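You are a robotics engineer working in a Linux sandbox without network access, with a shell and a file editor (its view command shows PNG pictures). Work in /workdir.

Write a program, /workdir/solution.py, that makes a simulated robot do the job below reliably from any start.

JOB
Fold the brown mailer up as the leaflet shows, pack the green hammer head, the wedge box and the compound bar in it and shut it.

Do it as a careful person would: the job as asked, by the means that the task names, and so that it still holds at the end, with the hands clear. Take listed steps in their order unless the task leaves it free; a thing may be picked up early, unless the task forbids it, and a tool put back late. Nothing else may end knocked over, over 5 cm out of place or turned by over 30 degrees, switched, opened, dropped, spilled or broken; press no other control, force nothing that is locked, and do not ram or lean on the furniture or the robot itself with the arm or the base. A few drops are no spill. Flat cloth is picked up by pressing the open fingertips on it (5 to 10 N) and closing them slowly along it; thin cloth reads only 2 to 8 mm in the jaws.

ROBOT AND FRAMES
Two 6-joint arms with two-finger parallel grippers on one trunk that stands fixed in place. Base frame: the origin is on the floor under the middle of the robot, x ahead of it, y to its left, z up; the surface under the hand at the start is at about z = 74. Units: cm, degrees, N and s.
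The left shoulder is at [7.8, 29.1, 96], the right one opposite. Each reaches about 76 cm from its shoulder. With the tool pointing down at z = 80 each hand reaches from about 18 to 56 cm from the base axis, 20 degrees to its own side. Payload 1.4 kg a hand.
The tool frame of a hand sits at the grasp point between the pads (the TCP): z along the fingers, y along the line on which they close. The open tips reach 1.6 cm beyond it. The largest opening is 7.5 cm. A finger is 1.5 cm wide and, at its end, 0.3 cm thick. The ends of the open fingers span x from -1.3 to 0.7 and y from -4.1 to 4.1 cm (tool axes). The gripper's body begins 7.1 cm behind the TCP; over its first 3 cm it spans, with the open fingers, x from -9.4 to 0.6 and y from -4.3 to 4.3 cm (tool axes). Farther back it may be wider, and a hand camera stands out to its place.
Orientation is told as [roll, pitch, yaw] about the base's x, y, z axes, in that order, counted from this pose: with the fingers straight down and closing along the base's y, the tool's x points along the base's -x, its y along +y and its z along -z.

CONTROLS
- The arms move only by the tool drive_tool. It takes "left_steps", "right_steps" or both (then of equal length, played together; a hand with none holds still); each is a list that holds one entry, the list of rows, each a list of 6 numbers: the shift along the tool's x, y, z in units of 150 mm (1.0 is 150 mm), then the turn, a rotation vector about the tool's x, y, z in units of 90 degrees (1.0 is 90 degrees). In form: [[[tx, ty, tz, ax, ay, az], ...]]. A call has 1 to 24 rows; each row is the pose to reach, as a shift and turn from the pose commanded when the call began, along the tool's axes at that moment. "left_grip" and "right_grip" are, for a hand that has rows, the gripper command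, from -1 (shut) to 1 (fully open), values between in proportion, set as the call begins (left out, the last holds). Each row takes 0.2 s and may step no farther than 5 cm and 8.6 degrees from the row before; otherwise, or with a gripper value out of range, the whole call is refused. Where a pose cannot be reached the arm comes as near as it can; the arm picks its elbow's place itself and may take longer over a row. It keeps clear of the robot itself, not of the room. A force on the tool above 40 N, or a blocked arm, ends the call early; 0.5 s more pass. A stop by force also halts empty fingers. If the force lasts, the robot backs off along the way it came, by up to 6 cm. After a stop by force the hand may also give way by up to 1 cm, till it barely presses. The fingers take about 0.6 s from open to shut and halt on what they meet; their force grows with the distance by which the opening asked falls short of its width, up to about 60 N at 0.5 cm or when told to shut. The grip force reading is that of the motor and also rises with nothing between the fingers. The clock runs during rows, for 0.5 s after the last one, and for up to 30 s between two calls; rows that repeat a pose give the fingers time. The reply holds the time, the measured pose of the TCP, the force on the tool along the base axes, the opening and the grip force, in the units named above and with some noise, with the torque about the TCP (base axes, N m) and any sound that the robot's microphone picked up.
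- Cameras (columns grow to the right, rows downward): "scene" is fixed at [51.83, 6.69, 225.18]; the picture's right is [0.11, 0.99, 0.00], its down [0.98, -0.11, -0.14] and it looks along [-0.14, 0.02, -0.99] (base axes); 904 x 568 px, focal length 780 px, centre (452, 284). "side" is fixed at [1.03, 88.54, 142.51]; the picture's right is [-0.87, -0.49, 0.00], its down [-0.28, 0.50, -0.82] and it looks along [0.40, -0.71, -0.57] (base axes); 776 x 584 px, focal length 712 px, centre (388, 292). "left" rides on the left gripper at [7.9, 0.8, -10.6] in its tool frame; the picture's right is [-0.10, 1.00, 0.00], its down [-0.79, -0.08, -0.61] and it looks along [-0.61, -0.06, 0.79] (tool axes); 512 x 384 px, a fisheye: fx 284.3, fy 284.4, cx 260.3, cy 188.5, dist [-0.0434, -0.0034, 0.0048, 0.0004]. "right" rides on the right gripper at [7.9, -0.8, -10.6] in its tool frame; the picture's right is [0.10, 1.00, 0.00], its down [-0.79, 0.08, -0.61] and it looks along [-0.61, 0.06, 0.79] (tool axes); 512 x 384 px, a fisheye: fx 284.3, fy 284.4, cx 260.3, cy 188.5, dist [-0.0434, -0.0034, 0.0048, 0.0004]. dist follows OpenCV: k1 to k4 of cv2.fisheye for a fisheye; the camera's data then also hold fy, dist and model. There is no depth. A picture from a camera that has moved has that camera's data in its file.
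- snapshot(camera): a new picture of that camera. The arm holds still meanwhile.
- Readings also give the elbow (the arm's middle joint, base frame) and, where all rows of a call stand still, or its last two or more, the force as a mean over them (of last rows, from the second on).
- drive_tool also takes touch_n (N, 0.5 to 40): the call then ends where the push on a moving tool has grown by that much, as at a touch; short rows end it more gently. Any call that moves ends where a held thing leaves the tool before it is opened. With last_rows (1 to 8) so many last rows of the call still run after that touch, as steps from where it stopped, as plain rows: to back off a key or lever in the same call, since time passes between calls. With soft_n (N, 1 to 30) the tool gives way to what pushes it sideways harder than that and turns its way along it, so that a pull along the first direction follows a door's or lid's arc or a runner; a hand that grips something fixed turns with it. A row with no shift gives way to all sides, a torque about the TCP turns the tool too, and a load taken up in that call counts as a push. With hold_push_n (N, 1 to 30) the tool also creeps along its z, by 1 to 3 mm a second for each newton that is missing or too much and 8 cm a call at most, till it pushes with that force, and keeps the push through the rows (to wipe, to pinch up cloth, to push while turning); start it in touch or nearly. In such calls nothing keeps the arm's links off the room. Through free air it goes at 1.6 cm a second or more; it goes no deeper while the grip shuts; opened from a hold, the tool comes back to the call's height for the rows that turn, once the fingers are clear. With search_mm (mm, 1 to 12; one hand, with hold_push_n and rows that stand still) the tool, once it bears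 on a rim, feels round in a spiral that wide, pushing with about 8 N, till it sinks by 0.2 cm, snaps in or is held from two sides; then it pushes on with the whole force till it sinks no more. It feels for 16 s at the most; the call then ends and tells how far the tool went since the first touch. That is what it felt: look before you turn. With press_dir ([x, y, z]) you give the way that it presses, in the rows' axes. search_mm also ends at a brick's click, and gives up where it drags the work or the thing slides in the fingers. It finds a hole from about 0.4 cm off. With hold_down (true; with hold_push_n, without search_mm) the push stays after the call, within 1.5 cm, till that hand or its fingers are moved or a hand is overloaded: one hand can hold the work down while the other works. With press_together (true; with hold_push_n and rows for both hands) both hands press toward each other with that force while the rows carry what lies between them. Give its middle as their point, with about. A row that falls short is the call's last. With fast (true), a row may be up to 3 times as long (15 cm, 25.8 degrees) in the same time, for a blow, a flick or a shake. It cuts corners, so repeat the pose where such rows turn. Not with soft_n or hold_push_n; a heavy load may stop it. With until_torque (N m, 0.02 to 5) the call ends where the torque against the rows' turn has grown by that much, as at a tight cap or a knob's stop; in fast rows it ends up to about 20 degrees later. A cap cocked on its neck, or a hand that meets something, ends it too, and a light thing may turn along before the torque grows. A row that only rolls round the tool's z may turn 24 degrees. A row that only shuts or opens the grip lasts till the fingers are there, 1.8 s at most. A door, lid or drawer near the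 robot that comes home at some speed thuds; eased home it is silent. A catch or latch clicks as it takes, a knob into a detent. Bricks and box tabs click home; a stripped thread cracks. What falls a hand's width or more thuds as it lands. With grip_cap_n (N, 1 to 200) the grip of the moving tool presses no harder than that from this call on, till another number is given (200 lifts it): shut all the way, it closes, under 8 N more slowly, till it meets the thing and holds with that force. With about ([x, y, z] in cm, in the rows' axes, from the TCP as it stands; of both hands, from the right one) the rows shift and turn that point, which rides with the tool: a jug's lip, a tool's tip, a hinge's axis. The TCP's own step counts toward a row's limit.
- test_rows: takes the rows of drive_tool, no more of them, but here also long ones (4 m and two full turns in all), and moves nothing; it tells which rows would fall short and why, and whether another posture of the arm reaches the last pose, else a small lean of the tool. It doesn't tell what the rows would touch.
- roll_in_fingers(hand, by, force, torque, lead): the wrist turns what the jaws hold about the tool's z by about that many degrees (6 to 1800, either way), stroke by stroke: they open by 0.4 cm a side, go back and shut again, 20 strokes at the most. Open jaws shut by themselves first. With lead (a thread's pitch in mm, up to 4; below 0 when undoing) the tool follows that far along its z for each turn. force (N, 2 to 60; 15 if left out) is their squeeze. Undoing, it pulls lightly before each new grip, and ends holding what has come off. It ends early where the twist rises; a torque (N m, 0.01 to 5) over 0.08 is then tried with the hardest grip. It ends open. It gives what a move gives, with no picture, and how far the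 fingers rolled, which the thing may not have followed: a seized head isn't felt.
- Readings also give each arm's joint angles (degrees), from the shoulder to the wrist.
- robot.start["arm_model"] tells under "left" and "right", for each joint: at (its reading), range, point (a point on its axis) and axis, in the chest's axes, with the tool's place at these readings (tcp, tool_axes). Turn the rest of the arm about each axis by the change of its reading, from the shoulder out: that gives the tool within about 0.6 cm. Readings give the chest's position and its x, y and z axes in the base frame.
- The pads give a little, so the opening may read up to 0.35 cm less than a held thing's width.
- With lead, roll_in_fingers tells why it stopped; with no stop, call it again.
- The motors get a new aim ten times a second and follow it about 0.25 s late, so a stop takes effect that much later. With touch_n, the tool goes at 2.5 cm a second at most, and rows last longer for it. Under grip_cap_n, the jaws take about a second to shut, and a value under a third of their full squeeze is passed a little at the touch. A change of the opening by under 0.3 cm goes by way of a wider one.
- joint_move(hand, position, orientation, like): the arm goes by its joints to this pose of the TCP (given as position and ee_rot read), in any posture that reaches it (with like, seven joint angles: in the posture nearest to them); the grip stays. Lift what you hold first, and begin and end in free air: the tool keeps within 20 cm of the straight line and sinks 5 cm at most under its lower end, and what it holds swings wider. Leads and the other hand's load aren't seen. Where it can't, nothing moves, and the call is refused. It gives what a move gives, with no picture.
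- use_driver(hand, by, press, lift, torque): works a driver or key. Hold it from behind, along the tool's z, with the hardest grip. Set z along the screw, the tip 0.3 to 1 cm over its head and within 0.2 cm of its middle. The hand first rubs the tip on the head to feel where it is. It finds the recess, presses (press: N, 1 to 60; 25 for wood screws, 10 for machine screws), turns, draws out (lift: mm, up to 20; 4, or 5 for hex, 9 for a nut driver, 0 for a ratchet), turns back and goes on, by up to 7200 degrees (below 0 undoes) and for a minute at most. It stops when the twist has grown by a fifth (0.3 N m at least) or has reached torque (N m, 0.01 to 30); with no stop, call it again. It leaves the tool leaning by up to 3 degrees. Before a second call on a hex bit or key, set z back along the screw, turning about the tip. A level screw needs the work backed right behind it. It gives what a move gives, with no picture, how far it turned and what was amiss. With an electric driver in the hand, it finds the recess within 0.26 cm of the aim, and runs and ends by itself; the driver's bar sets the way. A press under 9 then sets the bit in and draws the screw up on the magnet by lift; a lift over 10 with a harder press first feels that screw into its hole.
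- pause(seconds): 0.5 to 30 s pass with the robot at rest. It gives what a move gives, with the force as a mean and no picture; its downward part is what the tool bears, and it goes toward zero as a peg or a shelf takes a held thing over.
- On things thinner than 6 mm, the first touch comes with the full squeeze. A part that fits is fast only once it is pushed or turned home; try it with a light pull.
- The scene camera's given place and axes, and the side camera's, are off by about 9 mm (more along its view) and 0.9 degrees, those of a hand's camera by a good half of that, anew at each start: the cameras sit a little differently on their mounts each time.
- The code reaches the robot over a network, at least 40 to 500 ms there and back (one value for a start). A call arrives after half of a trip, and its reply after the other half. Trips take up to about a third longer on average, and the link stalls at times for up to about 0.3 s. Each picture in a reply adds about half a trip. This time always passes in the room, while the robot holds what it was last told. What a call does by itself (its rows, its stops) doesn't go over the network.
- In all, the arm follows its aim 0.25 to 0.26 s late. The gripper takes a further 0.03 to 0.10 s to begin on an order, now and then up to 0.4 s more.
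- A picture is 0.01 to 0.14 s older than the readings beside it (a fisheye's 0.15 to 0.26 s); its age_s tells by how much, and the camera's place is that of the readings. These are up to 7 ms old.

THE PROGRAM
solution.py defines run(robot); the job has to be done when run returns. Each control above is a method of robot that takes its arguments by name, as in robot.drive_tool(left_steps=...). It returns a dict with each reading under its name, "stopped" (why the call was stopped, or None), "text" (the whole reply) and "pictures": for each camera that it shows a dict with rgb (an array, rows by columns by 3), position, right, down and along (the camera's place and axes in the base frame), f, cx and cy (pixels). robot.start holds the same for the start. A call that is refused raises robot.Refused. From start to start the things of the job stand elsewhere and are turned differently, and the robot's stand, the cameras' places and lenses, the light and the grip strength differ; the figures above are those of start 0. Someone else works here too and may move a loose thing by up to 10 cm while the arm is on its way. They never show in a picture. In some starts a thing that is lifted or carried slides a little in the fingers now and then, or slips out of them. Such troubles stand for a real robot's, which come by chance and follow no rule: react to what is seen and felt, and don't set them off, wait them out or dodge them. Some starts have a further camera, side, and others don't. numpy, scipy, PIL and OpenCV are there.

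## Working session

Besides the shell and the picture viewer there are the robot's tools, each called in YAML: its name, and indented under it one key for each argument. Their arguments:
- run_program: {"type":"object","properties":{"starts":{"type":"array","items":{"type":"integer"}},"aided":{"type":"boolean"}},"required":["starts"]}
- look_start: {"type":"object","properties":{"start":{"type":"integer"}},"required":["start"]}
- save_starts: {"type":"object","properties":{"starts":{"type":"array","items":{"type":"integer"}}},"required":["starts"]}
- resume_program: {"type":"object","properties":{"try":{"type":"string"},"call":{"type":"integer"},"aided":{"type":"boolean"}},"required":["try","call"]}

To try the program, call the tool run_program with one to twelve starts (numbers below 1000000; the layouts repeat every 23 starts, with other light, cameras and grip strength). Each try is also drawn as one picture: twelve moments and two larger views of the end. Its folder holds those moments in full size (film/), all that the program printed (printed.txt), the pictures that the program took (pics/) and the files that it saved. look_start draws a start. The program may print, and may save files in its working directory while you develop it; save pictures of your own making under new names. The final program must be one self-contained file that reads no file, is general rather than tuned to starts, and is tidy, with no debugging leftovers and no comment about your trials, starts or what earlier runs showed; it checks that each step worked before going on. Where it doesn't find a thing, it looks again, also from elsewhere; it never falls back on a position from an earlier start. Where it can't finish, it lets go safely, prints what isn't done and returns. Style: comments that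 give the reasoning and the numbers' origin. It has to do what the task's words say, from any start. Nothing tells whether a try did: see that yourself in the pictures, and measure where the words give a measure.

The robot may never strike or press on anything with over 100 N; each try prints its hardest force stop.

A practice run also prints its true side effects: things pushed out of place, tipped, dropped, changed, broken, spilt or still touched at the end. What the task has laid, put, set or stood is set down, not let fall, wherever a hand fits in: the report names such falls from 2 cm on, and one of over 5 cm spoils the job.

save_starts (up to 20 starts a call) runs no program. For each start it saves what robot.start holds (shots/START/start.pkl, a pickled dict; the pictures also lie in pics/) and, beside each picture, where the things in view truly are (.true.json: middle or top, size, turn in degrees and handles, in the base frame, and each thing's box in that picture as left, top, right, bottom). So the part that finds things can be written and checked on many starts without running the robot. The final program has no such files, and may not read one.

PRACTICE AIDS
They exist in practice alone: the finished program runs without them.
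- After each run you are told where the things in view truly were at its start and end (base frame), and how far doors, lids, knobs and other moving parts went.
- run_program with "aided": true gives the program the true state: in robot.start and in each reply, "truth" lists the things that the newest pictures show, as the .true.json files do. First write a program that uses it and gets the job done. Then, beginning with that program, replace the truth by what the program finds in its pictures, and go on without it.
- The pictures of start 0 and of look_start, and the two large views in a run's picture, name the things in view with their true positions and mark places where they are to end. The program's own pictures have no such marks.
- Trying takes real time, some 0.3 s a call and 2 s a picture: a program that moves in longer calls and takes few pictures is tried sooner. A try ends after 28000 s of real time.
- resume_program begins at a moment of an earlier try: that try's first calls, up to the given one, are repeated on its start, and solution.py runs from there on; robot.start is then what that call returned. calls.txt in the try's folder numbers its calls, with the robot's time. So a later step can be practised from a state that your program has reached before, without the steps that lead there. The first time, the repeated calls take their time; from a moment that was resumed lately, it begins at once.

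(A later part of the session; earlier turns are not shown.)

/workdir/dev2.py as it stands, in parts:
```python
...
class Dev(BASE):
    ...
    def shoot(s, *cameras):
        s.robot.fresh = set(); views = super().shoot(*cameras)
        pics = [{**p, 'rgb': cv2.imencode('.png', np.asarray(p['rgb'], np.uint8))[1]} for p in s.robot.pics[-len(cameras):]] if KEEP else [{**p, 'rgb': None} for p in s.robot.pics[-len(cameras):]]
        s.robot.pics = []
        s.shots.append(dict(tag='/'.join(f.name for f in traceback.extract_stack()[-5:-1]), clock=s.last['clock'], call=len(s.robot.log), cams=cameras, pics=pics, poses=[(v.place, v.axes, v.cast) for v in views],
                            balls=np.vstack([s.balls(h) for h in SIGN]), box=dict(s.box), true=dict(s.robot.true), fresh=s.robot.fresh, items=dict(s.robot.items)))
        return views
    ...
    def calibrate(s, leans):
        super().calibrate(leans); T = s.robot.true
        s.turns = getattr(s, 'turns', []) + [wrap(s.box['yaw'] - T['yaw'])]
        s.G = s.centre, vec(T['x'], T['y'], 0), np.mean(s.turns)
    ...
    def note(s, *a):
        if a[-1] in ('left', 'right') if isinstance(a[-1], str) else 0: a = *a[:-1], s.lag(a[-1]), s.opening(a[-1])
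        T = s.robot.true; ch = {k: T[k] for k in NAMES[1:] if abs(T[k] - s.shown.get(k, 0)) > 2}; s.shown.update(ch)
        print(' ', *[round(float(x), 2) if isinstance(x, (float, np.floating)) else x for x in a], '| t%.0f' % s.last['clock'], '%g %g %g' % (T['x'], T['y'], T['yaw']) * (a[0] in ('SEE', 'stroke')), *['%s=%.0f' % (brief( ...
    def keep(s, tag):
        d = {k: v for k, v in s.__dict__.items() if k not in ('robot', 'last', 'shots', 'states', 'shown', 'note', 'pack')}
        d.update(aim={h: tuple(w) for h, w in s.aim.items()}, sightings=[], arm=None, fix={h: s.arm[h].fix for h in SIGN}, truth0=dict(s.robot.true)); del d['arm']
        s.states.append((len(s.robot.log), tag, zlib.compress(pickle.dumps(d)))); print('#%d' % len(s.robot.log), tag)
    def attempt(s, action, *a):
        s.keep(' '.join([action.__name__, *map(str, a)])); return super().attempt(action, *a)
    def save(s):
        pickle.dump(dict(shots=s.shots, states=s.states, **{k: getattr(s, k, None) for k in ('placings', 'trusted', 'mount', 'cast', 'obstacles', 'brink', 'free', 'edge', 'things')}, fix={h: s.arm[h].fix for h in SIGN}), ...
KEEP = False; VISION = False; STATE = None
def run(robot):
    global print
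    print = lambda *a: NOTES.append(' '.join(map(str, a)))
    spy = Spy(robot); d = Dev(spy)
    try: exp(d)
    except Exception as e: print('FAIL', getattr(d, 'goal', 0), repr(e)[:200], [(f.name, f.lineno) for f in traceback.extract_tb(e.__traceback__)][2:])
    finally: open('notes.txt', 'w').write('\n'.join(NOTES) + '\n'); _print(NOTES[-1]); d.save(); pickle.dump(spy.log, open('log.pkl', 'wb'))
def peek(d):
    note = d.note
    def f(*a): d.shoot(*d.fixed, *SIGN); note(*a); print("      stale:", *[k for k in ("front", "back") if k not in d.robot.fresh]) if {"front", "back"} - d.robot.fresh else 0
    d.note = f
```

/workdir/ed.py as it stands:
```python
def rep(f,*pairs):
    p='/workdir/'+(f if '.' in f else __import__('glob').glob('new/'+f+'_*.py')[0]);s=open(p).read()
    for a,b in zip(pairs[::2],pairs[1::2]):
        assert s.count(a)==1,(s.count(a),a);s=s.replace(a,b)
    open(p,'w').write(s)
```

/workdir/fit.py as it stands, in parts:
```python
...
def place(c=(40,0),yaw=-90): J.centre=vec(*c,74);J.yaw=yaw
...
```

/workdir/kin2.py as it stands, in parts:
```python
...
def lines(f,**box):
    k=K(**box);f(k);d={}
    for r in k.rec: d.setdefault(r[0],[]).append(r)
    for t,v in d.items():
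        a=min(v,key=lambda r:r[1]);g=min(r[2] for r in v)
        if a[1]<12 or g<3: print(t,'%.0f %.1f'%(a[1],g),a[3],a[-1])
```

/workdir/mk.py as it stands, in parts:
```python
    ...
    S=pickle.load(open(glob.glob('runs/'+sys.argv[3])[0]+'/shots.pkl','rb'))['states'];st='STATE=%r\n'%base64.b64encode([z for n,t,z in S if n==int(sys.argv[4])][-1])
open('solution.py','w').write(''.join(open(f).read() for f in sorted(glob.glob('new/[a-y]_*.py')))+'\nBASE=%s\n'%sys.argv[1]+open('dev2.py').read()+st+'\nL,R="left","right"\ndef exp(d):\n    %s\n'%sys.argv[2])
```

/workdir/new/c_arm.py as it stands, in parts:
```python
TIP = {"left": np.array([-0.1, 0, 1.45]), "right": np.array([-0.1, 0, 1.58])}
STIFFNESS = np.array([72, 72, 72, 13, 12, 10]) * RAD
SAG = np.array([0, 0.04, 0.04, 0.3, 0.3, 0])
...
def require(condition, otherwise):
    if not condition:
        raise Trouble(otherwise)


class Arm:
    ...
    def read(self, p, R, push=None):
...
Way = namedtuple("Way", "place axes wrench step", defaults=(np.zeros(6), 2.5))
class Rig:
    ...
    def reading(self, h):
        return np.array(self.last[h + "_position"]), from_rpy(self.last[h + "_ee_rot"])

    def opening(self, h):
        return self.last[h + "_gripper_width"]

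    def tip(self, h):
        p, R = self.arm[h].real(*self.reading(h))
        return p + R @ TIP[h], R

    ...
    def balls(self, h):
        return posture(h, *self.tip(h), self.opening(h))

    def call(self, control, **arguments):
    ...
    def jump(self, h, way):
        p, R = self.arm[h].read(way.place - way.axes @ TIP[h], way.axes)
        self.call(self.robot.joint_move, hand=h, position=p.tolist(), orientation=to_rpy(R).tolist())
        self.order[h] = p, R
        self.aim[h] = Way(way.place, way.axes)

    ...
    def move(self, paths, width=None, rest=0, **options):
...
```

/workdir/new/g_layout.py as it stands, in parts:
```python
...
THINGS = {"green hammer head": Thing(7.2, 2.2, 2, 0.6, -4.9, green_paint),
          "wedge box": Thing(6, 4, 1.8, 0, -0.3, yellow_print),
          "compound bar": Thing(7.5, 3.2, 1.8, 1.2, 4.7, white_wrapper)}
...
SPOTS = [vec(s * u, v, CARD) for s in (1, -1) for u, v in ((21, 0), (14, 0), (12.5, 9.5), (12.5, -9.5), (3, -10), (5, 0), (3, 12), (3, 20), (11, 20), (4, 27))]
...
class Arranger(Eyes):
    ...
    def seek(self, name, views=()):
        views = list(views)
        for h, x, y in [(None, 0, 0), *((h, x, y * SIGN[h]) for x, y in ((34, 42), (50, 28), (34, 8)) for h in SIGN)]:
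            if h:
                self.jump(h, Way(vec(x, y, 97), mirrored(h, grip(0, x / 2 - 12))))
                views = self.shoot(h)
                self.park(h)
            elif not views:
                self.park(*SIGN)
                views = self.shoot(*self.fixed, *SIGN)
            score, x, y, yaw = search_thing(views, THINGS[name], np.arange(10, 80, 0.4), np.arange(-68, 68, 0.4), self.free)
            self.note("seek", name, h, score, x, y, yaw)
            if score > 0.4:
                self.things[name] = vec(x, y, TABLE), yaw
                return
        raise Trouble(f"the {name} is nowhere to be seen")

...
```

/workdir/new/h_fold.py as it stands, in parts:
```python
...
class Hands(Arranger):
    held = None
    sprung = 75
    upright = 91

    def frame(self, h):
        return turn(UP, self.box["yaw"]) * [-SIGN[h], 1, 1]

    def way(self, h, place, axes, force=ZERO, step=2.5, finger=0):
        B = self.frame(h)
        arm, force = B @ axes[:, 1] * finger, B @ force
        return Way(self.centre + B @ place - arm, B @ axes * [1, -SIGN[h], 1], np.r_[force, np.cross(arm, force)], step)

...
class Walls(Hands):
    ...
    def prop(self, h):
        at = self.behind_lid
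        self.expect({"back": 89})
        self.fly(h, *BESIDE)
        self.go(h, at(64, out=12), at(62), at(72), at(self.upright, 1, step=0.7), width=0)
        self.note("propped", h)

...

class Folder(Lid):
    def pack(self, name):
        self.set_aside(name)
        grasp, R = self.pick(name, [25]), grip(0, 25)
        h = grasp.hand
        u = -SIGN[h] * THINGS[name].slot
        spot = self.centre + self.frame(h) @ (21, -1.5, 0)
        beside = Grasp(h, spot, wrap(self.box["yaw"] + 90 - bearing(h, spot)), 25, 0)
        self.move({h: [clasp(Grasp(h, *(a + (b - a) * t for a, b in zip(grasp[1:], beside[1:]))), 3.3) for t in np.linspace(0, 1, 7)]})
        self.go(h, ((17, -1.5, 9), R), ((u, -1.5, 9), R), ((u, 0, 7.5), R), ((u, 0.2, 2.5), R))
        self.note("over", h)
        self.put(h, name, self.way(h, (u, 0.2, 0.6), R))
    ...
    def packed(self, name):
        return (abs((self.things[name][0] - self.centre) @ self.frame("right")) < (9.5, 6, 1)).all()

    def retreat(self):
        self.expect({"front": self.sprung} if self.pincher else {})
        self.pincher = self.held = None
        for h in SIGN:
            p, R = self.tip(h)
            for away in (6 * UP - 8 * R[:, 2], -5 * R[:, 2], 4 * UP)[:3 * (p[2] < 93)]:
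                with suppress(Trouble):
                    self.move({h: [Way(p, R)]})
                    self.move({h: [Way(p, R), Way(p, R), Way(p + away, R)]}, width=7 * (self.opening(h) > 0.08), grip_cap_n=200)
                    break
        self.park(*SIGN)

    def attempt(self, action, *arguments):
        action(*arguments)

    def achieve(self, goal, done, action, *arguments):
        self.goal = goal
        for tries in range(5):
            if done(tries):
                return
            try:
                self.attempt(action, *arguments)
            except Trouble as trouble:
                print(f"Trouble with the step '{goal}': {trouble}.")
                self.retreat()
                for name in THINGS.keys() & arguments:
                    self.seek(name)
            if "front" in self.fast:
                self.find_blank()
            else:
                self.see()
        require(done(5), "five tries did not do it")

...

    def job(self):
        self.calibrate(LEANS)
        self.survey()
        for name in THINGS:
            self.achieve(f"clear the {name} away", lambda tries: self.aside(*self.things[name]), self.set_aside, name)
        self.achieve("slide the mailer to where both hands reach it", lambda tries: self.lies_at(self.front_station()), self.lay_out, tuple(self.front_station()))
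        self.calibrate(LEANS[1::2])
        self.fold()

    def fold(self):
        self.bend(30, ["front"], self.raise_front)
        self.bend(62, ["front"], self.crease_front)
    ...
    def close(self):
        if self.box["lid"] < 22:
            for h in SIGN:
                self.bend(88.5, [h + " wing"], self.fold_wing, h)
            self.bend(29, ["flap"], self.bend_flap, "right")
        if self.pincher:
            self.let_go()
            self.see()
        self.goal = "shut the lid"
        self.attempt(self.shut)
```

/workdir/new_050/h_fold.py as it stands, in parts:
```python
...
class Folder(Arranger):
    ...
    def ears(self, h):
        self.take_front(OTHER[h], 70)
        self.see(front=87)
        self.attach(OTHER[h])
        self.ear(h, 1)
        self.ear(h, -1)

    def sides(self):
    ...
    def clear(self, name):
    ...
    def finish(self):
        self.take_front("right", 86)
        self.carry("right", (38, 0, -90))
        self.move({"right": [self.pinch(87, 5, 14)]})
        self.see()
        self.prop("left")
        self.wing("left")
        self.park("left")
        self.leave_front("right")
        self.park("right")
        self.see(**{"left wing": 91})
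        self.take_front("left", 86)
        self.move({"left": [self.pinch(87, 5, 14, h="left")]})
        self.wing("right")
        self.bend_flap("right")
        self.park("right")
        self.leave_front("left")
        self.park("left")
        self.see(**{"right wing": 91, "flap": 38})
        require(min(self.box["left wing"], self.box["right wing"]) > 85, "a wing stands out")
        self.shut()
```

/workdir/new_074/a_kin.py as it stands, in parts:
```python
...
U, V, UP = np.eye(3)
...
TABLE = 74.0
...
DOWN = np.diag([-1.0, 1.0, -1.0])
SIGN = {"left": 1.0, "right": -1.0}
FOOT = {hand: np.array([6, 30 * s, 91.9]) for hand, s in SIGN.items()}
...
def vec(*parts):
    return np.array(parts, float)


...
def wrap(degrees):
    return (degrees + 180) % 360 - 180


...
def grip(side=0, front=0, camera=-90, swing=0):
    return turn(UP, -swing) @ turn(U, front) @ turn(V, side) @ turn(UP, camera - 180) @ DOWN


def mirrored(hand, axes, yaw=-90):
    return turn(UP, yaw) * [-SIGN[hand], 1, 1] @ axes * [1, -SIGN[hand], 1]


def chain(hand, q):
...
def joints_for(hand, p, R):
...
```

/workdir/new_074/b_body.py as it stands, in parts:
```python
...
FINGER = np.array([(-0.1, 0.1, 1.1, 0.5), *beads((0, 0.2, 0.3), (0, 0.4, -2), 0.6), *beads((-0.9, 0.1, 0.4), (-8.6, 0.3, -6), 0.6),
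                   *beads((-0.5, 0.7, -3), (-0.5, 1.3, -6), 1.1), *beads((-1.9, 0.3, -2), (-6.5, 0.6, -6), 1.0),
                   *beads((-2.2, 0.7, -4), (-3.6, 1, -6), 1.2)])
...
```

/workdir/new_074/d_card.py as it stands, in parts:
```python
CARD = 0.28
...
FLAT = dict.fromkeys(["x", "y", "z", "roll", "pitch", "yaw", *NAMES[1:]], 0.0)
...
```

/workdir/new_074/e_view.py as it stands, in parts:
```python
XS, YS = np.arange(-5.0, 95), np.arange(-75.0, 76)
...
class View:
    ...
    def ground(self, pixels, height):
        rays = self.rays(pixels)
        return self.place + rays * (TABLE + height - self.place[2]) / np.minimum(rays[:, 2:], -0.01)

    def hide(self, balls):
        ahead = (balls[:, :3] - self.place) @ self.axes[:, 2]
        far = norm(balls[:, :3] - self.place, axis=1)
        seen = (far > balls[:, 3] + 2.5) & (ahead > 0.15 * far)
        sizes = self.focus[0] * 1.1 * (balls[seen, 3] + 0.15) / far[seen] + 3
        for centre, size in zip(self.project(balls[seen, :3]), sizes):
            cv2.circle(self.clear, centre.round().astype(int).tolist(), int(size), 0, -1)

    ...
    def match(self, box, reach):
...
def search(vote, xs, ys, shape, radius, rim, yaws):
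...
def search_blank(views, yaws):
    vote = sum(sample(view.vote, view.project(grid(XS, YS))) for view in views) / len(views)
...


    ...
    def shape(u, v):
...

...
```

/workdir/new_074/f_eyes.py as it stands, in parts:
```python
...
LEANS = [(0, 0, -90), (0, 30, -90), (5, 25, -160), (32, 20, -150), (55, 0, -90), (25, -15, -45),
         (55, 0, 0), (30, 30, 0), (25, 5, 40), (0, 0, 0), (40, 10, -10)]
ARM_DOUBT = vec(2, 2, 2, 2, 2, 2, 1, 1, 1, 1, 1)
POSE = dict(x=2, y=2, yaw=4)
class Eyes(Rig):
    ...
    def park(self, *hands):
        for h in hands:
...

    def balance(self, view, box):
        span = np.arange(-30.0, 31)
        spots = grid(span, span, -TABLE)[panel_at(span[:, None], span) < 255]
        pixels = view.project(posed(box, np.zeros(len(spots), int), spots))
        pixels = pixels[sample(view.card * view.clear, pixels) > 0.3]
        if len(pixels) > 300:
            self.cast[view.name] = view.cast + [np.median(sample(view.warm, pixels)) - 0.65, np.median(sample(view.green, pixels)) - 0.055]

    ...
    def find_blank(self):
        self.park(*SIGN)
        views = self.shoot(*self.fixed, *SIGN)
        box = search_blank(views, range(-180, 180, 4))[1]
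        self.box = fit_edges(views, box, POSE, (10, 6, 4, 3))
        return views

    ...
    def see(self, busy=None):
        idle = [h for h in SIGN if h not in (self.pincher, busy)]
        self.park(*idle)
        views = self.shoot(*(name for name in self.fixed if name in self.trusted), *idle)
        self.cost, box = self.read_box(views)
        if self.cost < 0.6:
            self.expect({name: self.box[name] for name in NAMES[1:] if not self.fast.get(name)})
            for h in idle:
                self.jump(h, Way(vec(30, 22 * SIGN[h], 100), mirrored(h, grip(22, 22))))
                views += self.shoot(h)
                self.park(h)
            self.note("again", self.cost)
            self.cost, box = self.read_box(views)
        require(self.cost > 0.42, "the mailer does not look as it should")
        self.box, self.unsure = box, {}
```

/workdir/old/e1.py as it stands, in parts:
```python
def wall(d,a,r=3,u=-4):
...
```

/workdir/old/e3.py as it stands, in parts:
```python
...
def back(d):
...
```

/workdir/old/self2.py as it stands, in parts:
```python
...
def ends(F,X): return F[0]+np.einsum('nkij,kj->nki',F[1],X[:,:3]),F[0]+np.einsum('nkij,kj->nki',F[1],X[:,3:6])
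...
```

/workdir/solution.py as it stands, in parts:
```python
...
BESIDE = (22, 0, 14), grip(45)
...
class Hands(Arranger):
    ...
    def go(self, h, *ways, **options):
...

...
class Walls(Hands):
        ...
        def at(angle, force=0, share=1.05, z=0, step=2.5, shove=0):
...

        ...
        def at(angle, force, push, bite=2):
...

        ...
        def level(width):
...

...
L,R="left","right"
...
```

```bash
cd /workdir; cat > /tmp/e.py <<'E'
from ed import rep
rep('f','''    def balance(self, view, box):''','''    def glance(self, h, x, y, z, *lean):
        views = []
        with suppress(Trouble):
            self.jump(h, Way(vec(x, y * SIGN[h], z), mirrored(h, grip(*lean))))
            views = self.shoot(h)
        self.park(h)
        return views

    def balance(self, view, box):''',
'''        box = search_blank(views, range(-180, 180, 4))[1]
''','''        score, box = search_blank(views, range(-180, 180, 4))
        if score < 0.5:
            for h, (y, lean) in product(SIGN, ((22, 22), (10, 0))):
                views += self.glance(h, 30, y, 100, lean, 22)
            score, box = search_blank(views, range(-180, 180, 4))
        require(score > 0.25, "the flat mailer is nowhere to be seen")
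''',
'''        self.cost, box = self.read_box(views)
        if self.cost < 0.6:''','''        share, box = self.read_box(views)
        if share < 0.6:''',
'''                self.jump(h, Way(vec(30, 22 * SIGN[h], 100), mirrored(h, grip(22, 22))))
                views += self.shoot(h)
                self.park(h)
            self.note("again", self.cost)
            self.cost, box = self.read_box(views)
        require(self.cost > 0.42,''','''                views += self.glance(h, 30, 22, 100, 22, 22)
            self.note("again", share)
            share, box = self.read_box(views)
        require(share > 0.42,''')
rep('g','''        for h, x, y in [(None, 0, 0), *((h, x, y * SIGN[h]) for x, y in ((34, 42), (50, 28), (34, 8)) for h in SIGN)]:
            if h:
                self.jump(h, Way(vec(x, y, 97), mirrored(h, grip(0, x / 2 - 12))))
                views = self.shoot(h)
                self.park(h)
            elif not views:
                self.park(*SIGN)
                views = self.shoot(*self.fixed, *SIGN)
            score''','''        for views in filter(None, looks(views)):
            score''',
'''        views = list(views)
''','''        def looks(at_hand):
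            yield at_hand
            self.park(*SIGN)
            yield self.shoot(*self.fixed, *SIGN)
            for (x, y, lean), h in product(((34, 42, 5), (50, 28, 13), (34, 8, 5)), SIGN):
                yield self.glance(h, x, y, 97, 0, lean)

''','"seek", name, h,','"seek", name,')
rep('h','    upright = 91\n','','self.upright','91',
'''    def attempt(self, action, *arguments):
        action(*arguments)

''','','self.attempt(action, *arguments)','action(*arguments)','self.attempt(self.shut)','self.shut()',
'class Folder(Lid):\n','class Folder(Lid):\n    goal = "find the mailer and the three things"\n\n',
'''        for h in SIGN:
            p, R = self.tip(h)
            for away''','''        for h in SIGN:
            if self.jaws[h] == 0 and self.opening(h) > 1.5:
                p, R = self.tip(h)
                with suppress(Trouble):
                    self.move({h: [Way(vec(*p[:2], TABLE + 0.7), R, step=1)]})
            p, R = self.tip(h)
            for away''',
'''        self.calibrate(LEANS[1::2])
        self.fold()

    def fold(self):
''','''        self.calibrate(LEANS[1::2])

    def erect(self):
''','    def job(self):\n','    def prepare(self):\n',
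'''        for name in THINGS:
            self.achieve(f"pack the {name}", lambda tries: self.packed(name), self.pack, name)
        self.achieve("shut the lid", lambda tries: self.box["back"] + self.box["lid"] > 176 and self.box["flap"] > 75, self.close)
''','')
open('new/h_fold.py','a').write('''
    def is_shut(self):
        return self.box["back"] + self.box["lid"] > 176 and self.box["flap"] > 75

    def job(self):
        self.prepare()
        self.erect()
        for name in THINGS:
            self.achieve(f"pack the {name}", lambda tries: self.packed(name), self.pack, name)
        self.achieve("shut the lid", lambda tries: self.is_shut(), self.close)
''')
open('new/z_run.py','w').write('''

def run(robot):
    folder = Folder(robot)
    try:
        folder.job()
    except Exception as trouble:
        print(f"Not done: the step '{folder.goal}' and all that follows it ({trouble}).")
        with suppress(Trouble):
            folder.retreat()
    else:
        print("The mailer is folded, packed and shut.")
''')
rep('dev2.py','''    def attempt(s, action, *a):
        s.keep(' '.join([action.__name__, *map(str, a)])); return super().attempt(action, *a)
''','''    def achieve(s, goal, done, action, *a):
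        super().achieve(goal, done, lambda *a: (s.keep(' '.join([action.__name__, *map(str, a)])), action(*a)), *a)
    def shut(s): s.keep('shut'); super().shut()
    def read_box(s, views):
        s.cost, box = super().read_box(views); return s.cost, box
''')
E
PYTHONPATH=. python3 /tmp/e.py; cp -r new new_081; cat > doc.py <<'E'
"""insert docstrings ('name: text') and comments ('> start of line: : text') into a part"""
import re,glob,textwrap
def doc(part,text):
    p=glob.glob('new/'+part+'_*.py')[0];L=open(p).read().split('\n');at=0
    for item in text.strip().split('\n'):
        key,words=item.split(' :: ')
        if key[0]=='>':
            i=next((i for i in range(at,len(L)) if L[i].strip().startswith(key[1:])),None);assert i is not None,key
            pad=re.match(' *',L[i])[0];new=textwrap.wrap(words,118,initial_indent=pad+'# ',subsequent_indent=pad+'# ')
            if not pad and L[i-1].strip(): new=['']+new
        else:
            i=next((i for i in range(at,len(L)) if re.match(r' *(def|class) %s\b'%key,L[i])),None);assert i is not None,key
            pad=re.match(' *',L[i])[0]+'    ';kind=L[i].split()[0];i+=1;new=[]
            for k,para in enumerate(words.split(' // ')): new+=['']*(k>0)+textwrap.wrap('"""'*(k==0)+para,117,initial_indent=pad,subsequent_indent=pad)
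            new[-1]+='"""'
            if kind=='class' or L[i].strip().startswith('def '): new.append('')
        L[i:i]=new;at=i+len(new)
    open(p,'w').write('\n'.join(L))
E
cat > /tmp/d1.py <<'E'
from doc import doc
doc('a','''
>U, V, UP :: Unit vectors. In the box's frame, u runs along the front wall and v from the front wall to the back wall.
>TABLE = :: The nominal height of the bench; what it is off by goes into the calibration of the arms and cameras.
>DOWN = :: The tool's axes (as columns) at roll = pitch = yaw = 0.
>FOOT = :: The arms' geometry, here and in chain() and joints_for(), is that of the robot's arm model: where the first axis stands, the ranges of the six joints, and the angles at which chain() lists their axes.
spin :: The matrix of a rotation vector in degrees.
midway :: The pose at share t of the way from pose a to pose b.
stages :: Even steps of at most `step`, after `first` and up to `last`.
blend :: Interpolate in a table {x: values}.
grip :: Tool axes in the box's frame. With the fingers down, the hand camera points to the heading `camera` (-90: the jaws close along u; 0: along v). The wrist then leans out along u by `side` and toward the front by `front`, and all of it swings toward the front about the vertical by `swing`.
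mirrored :: Base axes for a grip() that is meant for the right hand; the left hand takes its mirror image.
chain :: Forward kinematics: the TCP, the tool's axes, and a point on each joint's axis with its direction.
joints_for :: Inverse kinematics, elbow up; None beyond reach. Joints 2 to 4 are parallel, so the wrist's centre gives the arm's plane, the tool's axes give the wrist angles, and a triangle of upper arm and forearm is left.
margin :: Degrees left to the nearest joint limit; an elbow within 20 degrees of straight counts as one.
''')
doc('b','''
beads :: A row of balls (x, y, z, radius) from one point to another.
>FINGER = :: The robot's outline as balls, sized from its pictures: one finger and the gripper's body with the camera (tool axes), then the links from the wrist up to the upper arm. They serve to keep clear and to mask the arms in pictures.
gap :: The least distance between two sets of balls.
trunk_gap :: How far hand and wrist keep from the trunk's plate (x < 16, z < 89.2), the arms' feet and the own upper arm.
''')
doc('c','''
>TIP = :: The fingertips' middle in the tool's frame, about 1.5 cm beyond the TCP. All moves are planned for this point.
>STIFFNESS :: The joints act as springs (N m per degree), which makes about 2.5 N/cm at the fingertips. The force reading is mostly friction, so forces are set by commanding beyond the contact and are felt from how far the joints trail.
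>SAG = :: Bending of the gears that the motors do not read, in degrees per N m.
leeway :: One figure for the room that a pose leaves: cm to the robot's body, with 4 degrees to a joint limit as 1 cm.
sag :: How far each joint bends under the links beyond it (masses in kg, estimated from their size).
Trouble :: A step did not go as planned; the caller backs off, looks and tries again.
Arm :: Translates between the pose that the motors read and the true one. `fix` holds what the calibration finds: six joint offsets, the shift of the arm's foot and its tilt about x and y.
real :: The true pose for a reading.
read :: The command that brings the tool to a true pose and lets it bear on the work with `push` (N, N cm).
>inside = :: A few degrees beyond a joint's range are given up; the first three joints then keep the tip in its place.
>Way = :: A waypoint: the fingertips' true place, the tool's axes, the force and moment that they are to exert there, and the longest row (cm per 0.2 s) on the way to it.
Rig :: Moves the arms. `order` is the pose last commanded, `aim` the waypoint that it stands for and `jaws` the opening last asked for.
forget :: Start afresh from the measured poses, as the robot does after a stop.
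load :: The force with which the fingertips push, from how far the joints trail their command.
jump :: Go to a waypoint through free air.
move :: Play {hand: waypoints} together. `width` is the opening in cm, and `rest` adds rows that stand still.
>n = max(1 :: Forces build up by 6 N a row at most, and rows stay under the limits of 5 cm and 8.6 degrees.
drive :: Send commanded poses as rows, 24 to a call.
>jolt = :: Two stops need not mean harm: joint friction can lift the force reading to the limit, and card that springs out of parted jaws counts as a lost thing. Ease back into the row; a third stop is final.
>if short := :: A row in passing may fall short, but not the last one. The command then ends that much nearer.
''')
doc('d','''
>CARD = :: The card's thickness.
>Panel = :: A rigid piece of the blank: the panel that it hangs on, a point on that crease, the axis about which it folds inward, and its outline (u, v) while all lies flat.
cut_blank :: The mailer's 17 panels, as measured on the flat blank from the middle of its floor. Each side is a strip of three that rolls over the ears: outer wall, rim, and the liner with two tabs that lock in the floor.
stake_edges :: Points every 0.7 cm round each panel: the panel's number, the place and the outward direction.
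draw_blank :: A map of the flat blank, 1 mm to a cell, that holds each panel's number and 255 off the card.
>FLAT = :: A "box" is such a dict: the pose of the floor and the angle of every crease (0 flat, 90 folded square).
frames :: For each panel, the rotation and shift that take it from the flat blank to its place in the base frame.
first_hit :: For each ray from `eye`, the first panel that it meets and how far off that is (inf if it meets none).
''')
doc('e','''
>XS, YS :: The bench as a grid of 1 cm cells, somewhat wider than the arms reach.
View :: A picture with its camera. Colours are log ratios, which do not depend on the light's strength: `warm` is red over blue (card 0.65, the bench below 0) and `green` is green over the other two. `card` grades each pixel from 0 to 1 as card, and `clear` is 0 where an arm is in the way. `cast` is the camera's colour cast.
hide :: Mask the arms, with a margin of a tenth and 3 pixels.
vote :: 1 for card, -1 for anything else, 0 where an arm hides the place.
patches :: Rays 0.75 cm apart on and round the card near `centre` (the blank reaches 32 cm from it), each with whether it sees card and how bright that is.
match :: Find the model's edges in the picture, within `reach` pixels across each edge.
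>points, face :: Keep edge points that are in sight and border on the background (outer) or on a panel that is lit differently because it stands at an angle (inner). The visible border is half the card's thickness out.
>steps = np.arange :: Along each normal take the sharpest step, in card colour or in brightness, with a liking for near ones; a parabola through the peak gives the fraction of a pixel.
misfit :: By how many pixels the edges of `box` miss the matched ones.
search :: The best (score, x, y, yaw) for a shape on a map of votes: votes inside it count for it, and those within `rim` cm round it against it. A perfect fit scores about 1.
search_blank :: Where the flat blank lies, to the nearest cell: (score, box).
search_thing :: Where a thing lies on the free part of the bench: (score, x, y, yaw). Its footprint is where its colour shows both at its top's height and at its foot's, which takes the side faces of slanted views away.
>bright = :: Brightness counts against the 4 cm around; gaps of up to 1.3 cm (print, the hammer's eye) are closed.
blotches :: How badly a box explains the patches: rays that disagree about card or no card, plus those whose brightness differs from the rest of their panel, since a flat panel is lit evenly.
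fit_panels :: A coarse fit with a wide reach: (cost, box). The pose and the `loose` creases walk downhill in ever finer steps, and the `unsure` ones are tried over their whole range. A small price per degree keeps a crease that no camera sees where it is expected.
fit_edges :: A fine fit to the edges by robust least squares. `doubt` names the free quantities and how far each may be off; the edges are matched anew for each of the narrowing `reaches`.
>weight = 0.2 :: Neighbouring edge points err together, so five of them count as one.
''')
doc('f','''
>Sighting = :: A view with its camera's pose in the blank's frame, and the number of the place where the blank lay then.
>LEANS = :: Arguments of grip() for the calibration. They span the leans that the folding uses.
>ARM_DOUBT :: How far an arm's `fix` may be off (degrees, cm, degrees): the tool is stated to lie 2 to 6 degrees from its reading.
>POSE = :: The box's pose on the bench, with how far a coarse search leaves it off.
Eyes :: Calibrates arms and cameras on the flat blank and keeps track of the mailer. // `box` is the present belief. `unsure` holds the last seen angles of creases that were worked on since, `fast` the creases whose angle is known (untouched or locked), and `pincher` the hand that holds the front wall.
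locate :: Correct a view's stated camera pose by the calibration.
park :: Take hands up and to their sides, from where their cameras see the middle of the bench.
glance :: A list with the hand's view from another place (y counts to the hand's own side), if it gets there.
balance :: Take a camera's colour cast from the blank, so that card reads warm = 0.65 and green = 0.055 in all.
sight :: Use the blank as a calibration target: fit its pose in one view. That is sound with a quarter of the outline found (85 points), spread by 6 cm in every direction.
adjust :: Fit the arms' errors, the cameras' mounts and the blank's places to all sightings. Returns each sighting's squared error (about 6 if it agrees).
>lever = :: A sighting is good to about 0.25 degrees and 0.08 cm, the latter at a point that a tilt of the fit does not move: by the fingertips for a hand camera, on the blank for a fixed one.
>scale = np.r_ :: The mounts are stated to be off by 0.9 cm and degrees, those on the hands by a good half of that.
viewpoint :: The waypoint from which a hand with these axes sees most of the blank past its fingers, the lower the better. The arm stays within x < 52 while the far side of the bench is not surveyed.
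find_blank :: Find the flat mailer anywhere on the bench and return the views, those of the fixed cameras first.
calibrate :: Look at the blank with each hand in many leans. Folding needs the fingertips within 2 or 3 mm.
>before, after :: The views only agree if nobody moved the blank meanwhile.
expect :: Announce the angles at which a move should leave some creases.
read_box :: Fit the model to the views: (share of its outline that is found, box). The coarse fit starts both from what is expected and from how things were before, in case the move did nothing. The back wall is always in doubt, since it sways with the lid on it.
see :: Look at the mailer with the fixed cameras and the idle hands, and update the belief.
>if share < 0.6 :: A right fit finds over 0.7 of the outline and a wrong one under 0.35. In doubt, look from elsewhere too.
''')
doc('g','''
yellow_print :: Yellow is far warmer than card. Paler parts count too where they join enough of it.
white_wrapper :: Cream white: between bench and card in warmth, and brighter than what lies around it.
>Thing = :: A thing's size, the height at which its colour begins, its place (u) in the mailer and the test for its colour. Side by side, the three leave room for the fingers between them and for the lid's wings at the ends.
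>Grasp = :: A hold on a thing at `spot`: its length's angle to the line from the arm's foot, and the hand's two leans.
>SPOTS = :: Places well inside the blank's panels where a fingertip may press to slide it.
clasp :: The waypoint of a grasp, raised by `up` or drawn back along the tool; the lower tip clears the bench by 0.4 cm.
poke :: Tool axes for pressing on a spot: upright near by, leaning outward to reach far, and with the camera turned away from the trunk close to it.
Arranger :: Handles the loose things and slides the flat blank about.
survey :: Map the bench from the calibration's views and find the three things on it. // The bench is the largest patch that is no warmer than its own middle, filled out to a convex shape. Whatever covers 9 cm square of it, and is not the blank, is an obstacle such as the leaflet's stand.
seek :: Find a thing: in the views at hand, else in new ones, else from six places along the bench.
best_grasp :: The grasp across a thing's width that leaves the arm most room, by choice with the hand on that side and near the lean used for packing; None if no hand reaches.
holds :: Whether the opening fits the thing's width; the pads give by up to 0.35 cm.
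rake :: Draw a thing that lies beyond any grasp 11 cm nearer with a fingertip on its top. The pads grip it better than the bench does.
pick :: Close a hand on a thing and return the grasp. A last picture from 9 cm off corrects the aim; if the thing has been moved by more than a little, the grasp is planned anew.
put :: Set the held thing down slowly, open by just 0.6 cm a side so as to spare its neighbours, and go up.
aside :: Whether a thing is clear of the turning blank (32 cm round the work place, plus half a thing's length) and can be taken with the grasp that packing needs.
set_aside :: Carry a thing, just above the bench, to a free place at the side.
>room = vec :: Wanted: 8 cm to the bench's edge, 11 to other things, 9 to obstacles and 7 to the card.
station :: The pose nearest to this one, up to `slack` cm nearer and 8 cm to the right, at which the mailer keeps 3 cm from obstacles.
course :: Poses (x, y, yaw) at most 10 degrees or 3 cm apart.
stroke :: Slide the blank toward a pose with a fingertip of each hand, turning it by 60 degrees at most.
>usable = :: A spot must stay over the bench and within reach all the way; a pair must lie 14 cm apart to steer.
>self.move({h: [way._replace(wrench :: Press with 7 N, and pull with half of that to make up for the bench's friction.
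lay_out :: Slide the blank to a pose. Before each stroke choose the route that keeps best clear of obstacles and things: turning either way, directly or by way of a place nearer to the robot.
''')
E
PYTHONPATH=. python3 /tmp/d1.py; grep -n "ground(" new/*.py
```

```text
new/e_view.py:42:    def ground(self, pixels, height):
```

```bash
cd /workdir; cat > /tmp/d2.py <<'E'
from doc import doc
doc('h','''
>BESIDE = :: A pose beside the box, from which a hand goes round behind the lid.
locked :: The angles of a side that is rolled in. With the tabs home the rim stays a little short of square.
Hands :: Moves in the box's frame, and the hold on the front wall. // For either hand, u points from the middle of the floor to that hand's side, so one description serves both ends of the box. The loose box slides at under 2 N, so one hand holds it while the other folds. `held` is the box's pose relative to the holding hand, and `sprung` the angle to which the front wall returns when let go.
way :: A waypoint from the box's frame. With `finger`, place and force are those of a single fingertip that lies so many cm from the jaws' middle.
lag :: By how much the fingertips fall short of their aim, in the box's frame.
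insist :: Work off the lag by adding the felt load, up to `most` N, to the command.
trace :: Follow waypoints one by one, carrying the unforeseen part of the load (up to `most` N) over to the next, so that the soft arm stays on the path. Returns that extra force.
hold :: Pin the card to the bench with shut fingertips; 18 N resist the 6 N or so that raising a wall takes.
pinch :: The waypoint for jaws across the front wall, r cm up it, while it stands at `angle`. They press down with `force` and bend the wall inward with `moment`. The wrist leans outward to leave room for the other hand.
take_front :: Pinch the front wall with this hand. One layer of card reads about 0.2 cm.
let_go :: Release the front wall, if it is held, and slide the jaws off it upward.
bring :: Slide the box by its front wall to a station and end with hand h holding it. A box that is turned far from that hand is carried by the other, whose wrist reaches it better.
anchor :: Hold the box down at a station with 13 N and look where it has come to lie.
follow :: Let the belief go along with the holding hand, which gives way when the other one pushes.
Walls :: Erects the tray: front wall, back wall, ears and sides. // A crease yields at about 38 N cm along the box and 21 N cm across it; the forces below are these moments over the finger's lever. It also springs back: bent to 90 degrees it rests at 45, bent to 140 at about 75, and it takes 170 to rest at 90. So each crease is bent as far beyond square as there is room for.
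nip :: Lift the flat front wall's edge, under which no finger fits. One finger pins the floor just inside the crease; the other closes against the wall's cut edge and swings up about the first by 35 degrees. Two such bites leave the edge about 2 cm up.
>lifted += :: The wall is 6.7 cm high: jaws that have closed much further have slipped off its edge.
raise_front :: Hook one finger under the lifted edge and push the front wall upright while the left hand pins the floor.
at :: The finger reaches `bite` cm past the edge and pushes `push` degrees above the level.
>for lean in :: This is close to the trunk: lean toward it only as far as leaves 1.6 cm.
front_station :: Where the blank is to lie: both hands reach the front wall, and that (13 cm from the middle) is on the bench.
crease_front :: Bend the front wall inward till the roots of its ears meet the floor, at about 140 degrees.
tilt :: Lift the box by its front wall, so that it tips about the end of the strip on the holding hand's side.
behind :: Shut fingertips under or behind the back wall and lid, r cm from the crease, pushing with `share` of what bends it. The wrist's leans keep the gripper's body off the lid and its joints in range. Past 133 degrees the push grows, as the ears begin to bear on the floor.
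raise_back :: Tip the blank, slip the right fingers under the lid, pin the floor and swing lid and back wall up as one. The box is turned by 20 degrees so that the right hand gets behind it.
crease_back :: Push the lid over, slide down onto the back wall and bend that as far as it goes. The left hand pins the side strip, out of the lid's way.
ear :: Sweep a back ear (end 1) or front ear (end -1) round its crease into the box, with shut fingertips 4.3 cm from the crease. The wrist turns on the way so that the gripper clears the lid and the holding hand.
on_side :: The waypoint for one fingertip on the outside of the liner, with the outer wall at `wall` degrees and rim and liner bent by `roll` together. This one contact raises the wall first and then rolls the strip over. // The tables go by the liner's direction. The first gives the fingertip's distance from the card and from the liner's crease; the second the wrist's two leans, and the push with its direction.
raise_side :: Stand a side wall up against the ears and begin to roll its strip over.
>R, anchored :: The holding hand tips the box, which lifts this strip's end by 3.8 cm; the fingers slip under it.
catch_side :: Stand up again a side that was rolled over and has sprung open. Its liner now points inward, so the outer finger pushes the wall while the inner one comes over the liner.
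prop :: Push the open lid upright from behind, and the back wall with it.
straighten :: Square up the front and back walls while hand h presses its side against their ears. // Walls that lean out by over 5 degrees tip their ears up, and the rim cannot close over them. The side's pressure holds the ears by friction, so the other hand is free to prop the back wall up and take the front wall again. Once the other side is locked, it holds the walls by itself.
crease_rim :: Press with both fingertips close to the rim. Pushing on the liner's middle bends mostly the second crease, but the tabs only reach the floor if the first one is near square too.
roll_in :: Push the liner down into the box while the outer finger closes in behind the wall.
latch :: Pinch wall, ears and liner together (three layers, 0.85 cm) and drag the liner down until both tabs click.
press_rim :: Press on the rim of a side that stands rolled in but has not clicked.
lock_side :: Lock one side, going on from the state that it is in. A side that still lies flat goes first: once locked it holds the walls, which helps one that has sprung open.
>if self.clicks > 1 :: Two clicks tell that it is locked, and so does a side that stands square by itself and gives no further.
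Lid :: Folds the wings and the tuck flap and shuts the lid.
on_lid :: The point s cm up the lid and `out` cm outside it, with the lid `lid` degrees from upright.
lean :: The lid's angle from upright. A lean of the back wall counts 1.55 times, (6.7 + 12) / 12, at the lid's end.
swing_wing :: Pinch a wing and turn it forward about its crease as far as the wrist goes; it springs back to about 55.
squeeze_wing :: Fold a wing flat onto the lid, so that it rests square and will pass inside the side wall. With one finger behind the lid, the other pushes the wing round; then the jaws close on both.
bend_flap :: Pinch the tuck flap and bend it, so that it rests at about 38 degrees and can be pushed from above.
backstop :: Shut fingertips behind the back wall, which keep the box from sliding away while it is shut.
straddled :: The angles of lid and flap, reckoned from the two fingertips that lie on them.
tuck :: Bring the lid down to 66 degrees with one finger on it and the other on the flap. The flap has to be bent by 101 degrees to pass inside the front wall, and meets the wings at 115.
at :: The front finger on the flap, with the force that balances the springs of both creases (0.52 and 1.05 N cm per degree, up to their yield). `excess` is the moment about the lid's crease that a push square to the flap has too much.
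>lean = max(np :: The hand turns with the lid; pads that had to slide on the card would hold it back.
>extra = extra + :: The flap lies about 5 degrees beyond what is felt, by the fingertip's thickness.
shut :: Tuck the flap in, unless it is in already, and press the lid home with about 10 N.
Folder :: The job from beginning to end. `goal` is the step in hand.
pack :: Carry a thing to the box, lift it over the side wall (7 cm high), set it down in its place and look at it.
packed :: Whether a thing was last seen between the walls.
retreat :: Set down what is carried, take the pressure off, open the jaws and draw both hands clear.
achieve :: Do an action until a look shows that it is `done`, five times at most.
bend :: Work creases until they rest above `least` degrees; each further try settles for a degree less.
prepare :: Calibrate, clear the work place and lay the blank there with its front wall toward the robot.
>self.calibrate(LEANS[1 :: A second round of views ties the calibration to the place where the folding is done.
erect :: The leaflet's first steps. The limits lie some 10 to 20 degrees under where a good fold comes to rest.
close :: The leaflet's last steps: wings, flap and lid. A wing under 87 degrees would land on the rim.
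is_shut :: Whether the lid lies level to 4 degrees with the hands off it; only a flap that is tucked in holds it so.
''')
doc('z','''
>print(f"Not done :: Whatever went wrong, the hands are to end empty and clear.
''')
s=open('new/a_kin.py').read()
open('new/a_kin.py','w').write('''"""Fold the brown mailer, pack the hammer head, the wedge box and the compound bar in it, and shut it.

1. The flat blank serves as a target on which arms and cameras are calibrated.
2. The three things are set aside, and the blank is slid to where both hands reach all of it.
3. It is folded in the leaflet's order: front and back wall up, ears in, sides up and rolled in till they click.
4. The things are set down inside; wings and tuck flap are folded, and the lid is shut.

After each step a model of the hinged card is fitted to new pictures, and a step that fell short is done again.
Units are cm, degrees and N, with moments in N cm. Orientations are matrices whose columns are the axes.
"""

'''+s)
from ed import rep
s=open('new/e_view.py').read();a=s.index('    def ground(');b=s.index('    def hide(');open('new/e_view.py','w').write(s[:a]+s[b:])
import glob
for k,t in dict(b="The robot's outline",c='Moving the soft arms',d='The model of the card',e='Pictures',f='Calibrating and looking',g='Laying out the bench',h='Folding').items():
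    p=glob.glob('new/%s_*.py'%k)[0];s=open(p).read().lstrip('\n');open(p,'w').write('\n\n'+('# ---- %s '%t).ljust(120,'-')+'\n\n'+s)
rep('a','# Unit vectors.','# ---- Geometry and kinematics '.ljust(120,'-')+'\n\n# Unit vectors.')
E
PYTHONPATH=. python3 /tmp/d2.py; cat > fin.py <<'E'
"""fin.py : the final solution.py from the parts, without the notes"""
import glob,re
s=''.join(open(f).read() for f in sorted(glob.glob('new/[a-z]_*.py')))
s=re.sub(r'^ *self\.note\(.*\n','',s,flags=re.M);compile(s,'s','exec');open('solution.py','w').write(s)
print(s.count('\n'),'lines;',sum(len(l)>120 for l in s.split('\n')),'long')
E
python3 fin.py; python3 -c "import black" ; python3 -c "import yapf"; python3 -c "import autopep8"
```

```text
1999 lines; 49 longTraceback (most recent call last):
  File "<string>", line 1, in <module>
    import black
ModuleNotFoundError: No module named 'black'
Traceback (most recent call last):
  File "<string>", line 1, in <module>
    import yapf
ModuleNotFoundError: No module named 'yapf'
Traceback (most recent call last):
  File "<string>", line 1, in <module>
    import autopep8
ModuleNotFoundError: No module named 'autopep8'
```

```bash
cd /workdir; cat > wrap.py <<'E'
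import glob,re,ast
def split(lines,i):
    # open brackets at the start of line i
    stack=[];cands=[]
    for k in range(max(0,i-6),i+1):
        l=lines[k]
        if k<i and not stack and (l.strip().startswith('#') or not re.search(r'[(\[{]',l) or sum(map(l.count,'([{'))<=sum(map(l.count,')]}'))): continue
        q=None
        for j,c in enumerate(l):
            if q: q=None if c==q else q;continue
            if c=='"': q=c
            elif c in '([{': stack.append(j+1)
            elif c in ')]}' and stack: stack.pop()
            elif c==' ' and k==i and stack and j>len(l)-len(l.lstrip()) and j<=120:
                r=l[j+1:];pr=0 if r.startswith('for ') else 1 if l[j-1]==',' and not re.search(r'for [\w(), ]*,$',l[:j]) else 1.5 if r.startswith(('if ','and ','or ')) else 2 if r.startswith(('+ ','- ')) else None
                if pr is not None and stack[-1]+len(r)<=120: cands.append((len(stack)*3+pr-j/200,j,stack[-1]))
    if not cands: return False
    _,j,ind=min(cands);l=lines[i];lines[i:i+1]=[l[:j],' '*ind+l[j+1:]];return ind<64 or 'deep'
for f in sorted(glob.glob('new/*.py')):
    s=open(f).read();L=s.split('\n');i=0
    while i<len(L):
        if len(L[i])>120:
            old=L[i];r=split(L,i)
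            if r=='deep': L[i:i+2]=[old]
            if r!=True: print(f[4],old.strip())
        i+=1
    t='\n'.join(L);assert ast.dump(ast.parse(t))==ast.dump(ast.parse(s));open(f,'w').write(t)
E
python3 wrap.py
```

```text
f worth = ((forward > 3) & (forward < 36 + abs(aside) / 2) & (abs(aside) < 48)).mean(1) - 0.012 * tips[:, 2] - 0.002 * abs(aside.mean(1))
g return abs(spot[1]) > 35 and norm(spot[:2] - (40, -3)) > 36.5 and (grasp := self.best_grasp(spot, yaw, [25])) and not grasp.roll
g return -np.minimum(room, 0) ** 2 @ (8, 3, 3, 2) - abs(abs(spot[1]) - 46) - abs(spot[0] - 40) / 3 - abs(goal.twist) / 20
h return vec(4, -5.75, CARD + z) + shift - R[:, 1] * inner * (1 - share), R, vec(0, shove, -force), step, inner * (share - 0.5)
h self.move({"left": [holding], "right": [self.way("right", *at(*x)) for x in ((145, 5.3, 0.6), (128, 5.3, 0.5), (112, 5.3, 0.3), (100, 5.5, 0.1), (80, 6, 0), (80, 6, 0, 14))]})
```

```bash
cd /workdir; cat > /tmp/e.py <<'E'
from ed import rep
rep('f','''worth = ((forward > 3) & (forward < 36 + abs(aside) / 2) & (abs(aside) < 48)).mean(1) -''','''in_sight = (forward > 3) & (forward < 36 + abs(aside) / 2) & (abs(aside) < 48)
        worth = in_sight.mean(1) -''')
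rep('g','return abs(spot[1]) > 35 and norm(spot[:2] - (40, -3)) > 36.5 and (','clear = abs(spot[1]) > 35 and norm(spot[:2] - (40, -3)) > 36.5\n        return clear and (',
'return -np.minimum(room, 0) ** 2 @ (8, 3, 3, 2) - abs(abs(spot[1]) - 46) - abs(spot[0] - 40) / 3 - abs(goal.twist) / 20',
'awkward = abs(abs(spot[1]) - 46) + abs(spot[0] - 40) / 3 + abs(goal.twist) / 20\n            return -np.minimum(room, 0) ** 2 @ (8, 3, 3, 2) - awkward')
rep('h','return vec(4, -5.75, CARD + z) + shift - R[:, 1] * inner * (1 - share), R,','place = vec(4, -5.75, CARD + z) + shift - R[:, 1] * inner * (1 - share)\n            return place, R,',
'self.move({"left": [holding], "right": [self.way("right", *at(*x)) for x in ((145, 5.3, 0.6), (128, 5.3, 0.5), (112, 5.3, 0.3), (100, 5.5, 0.1), (80, 6, 0), (80, 6, 0, 14))]})',
'easing = (145, 5.3, 0.6), (128, 5.3, 0.5), (112, 5.3, 0.3), (100, 5.5, 0.1), (80, 6, 0), (80, 6, 0, 14)\n        self.move({"left": [holding], "right": [self.way("right", *at(*x)) for x in easing]})')
E
PYTHONPATH=. python3 /tmp/e.py; python3 fin.py; python3 -c "import solution"; cp -r new new_final1; cp solution.py final1.py
```

```text
2048 lines; 0 long
```

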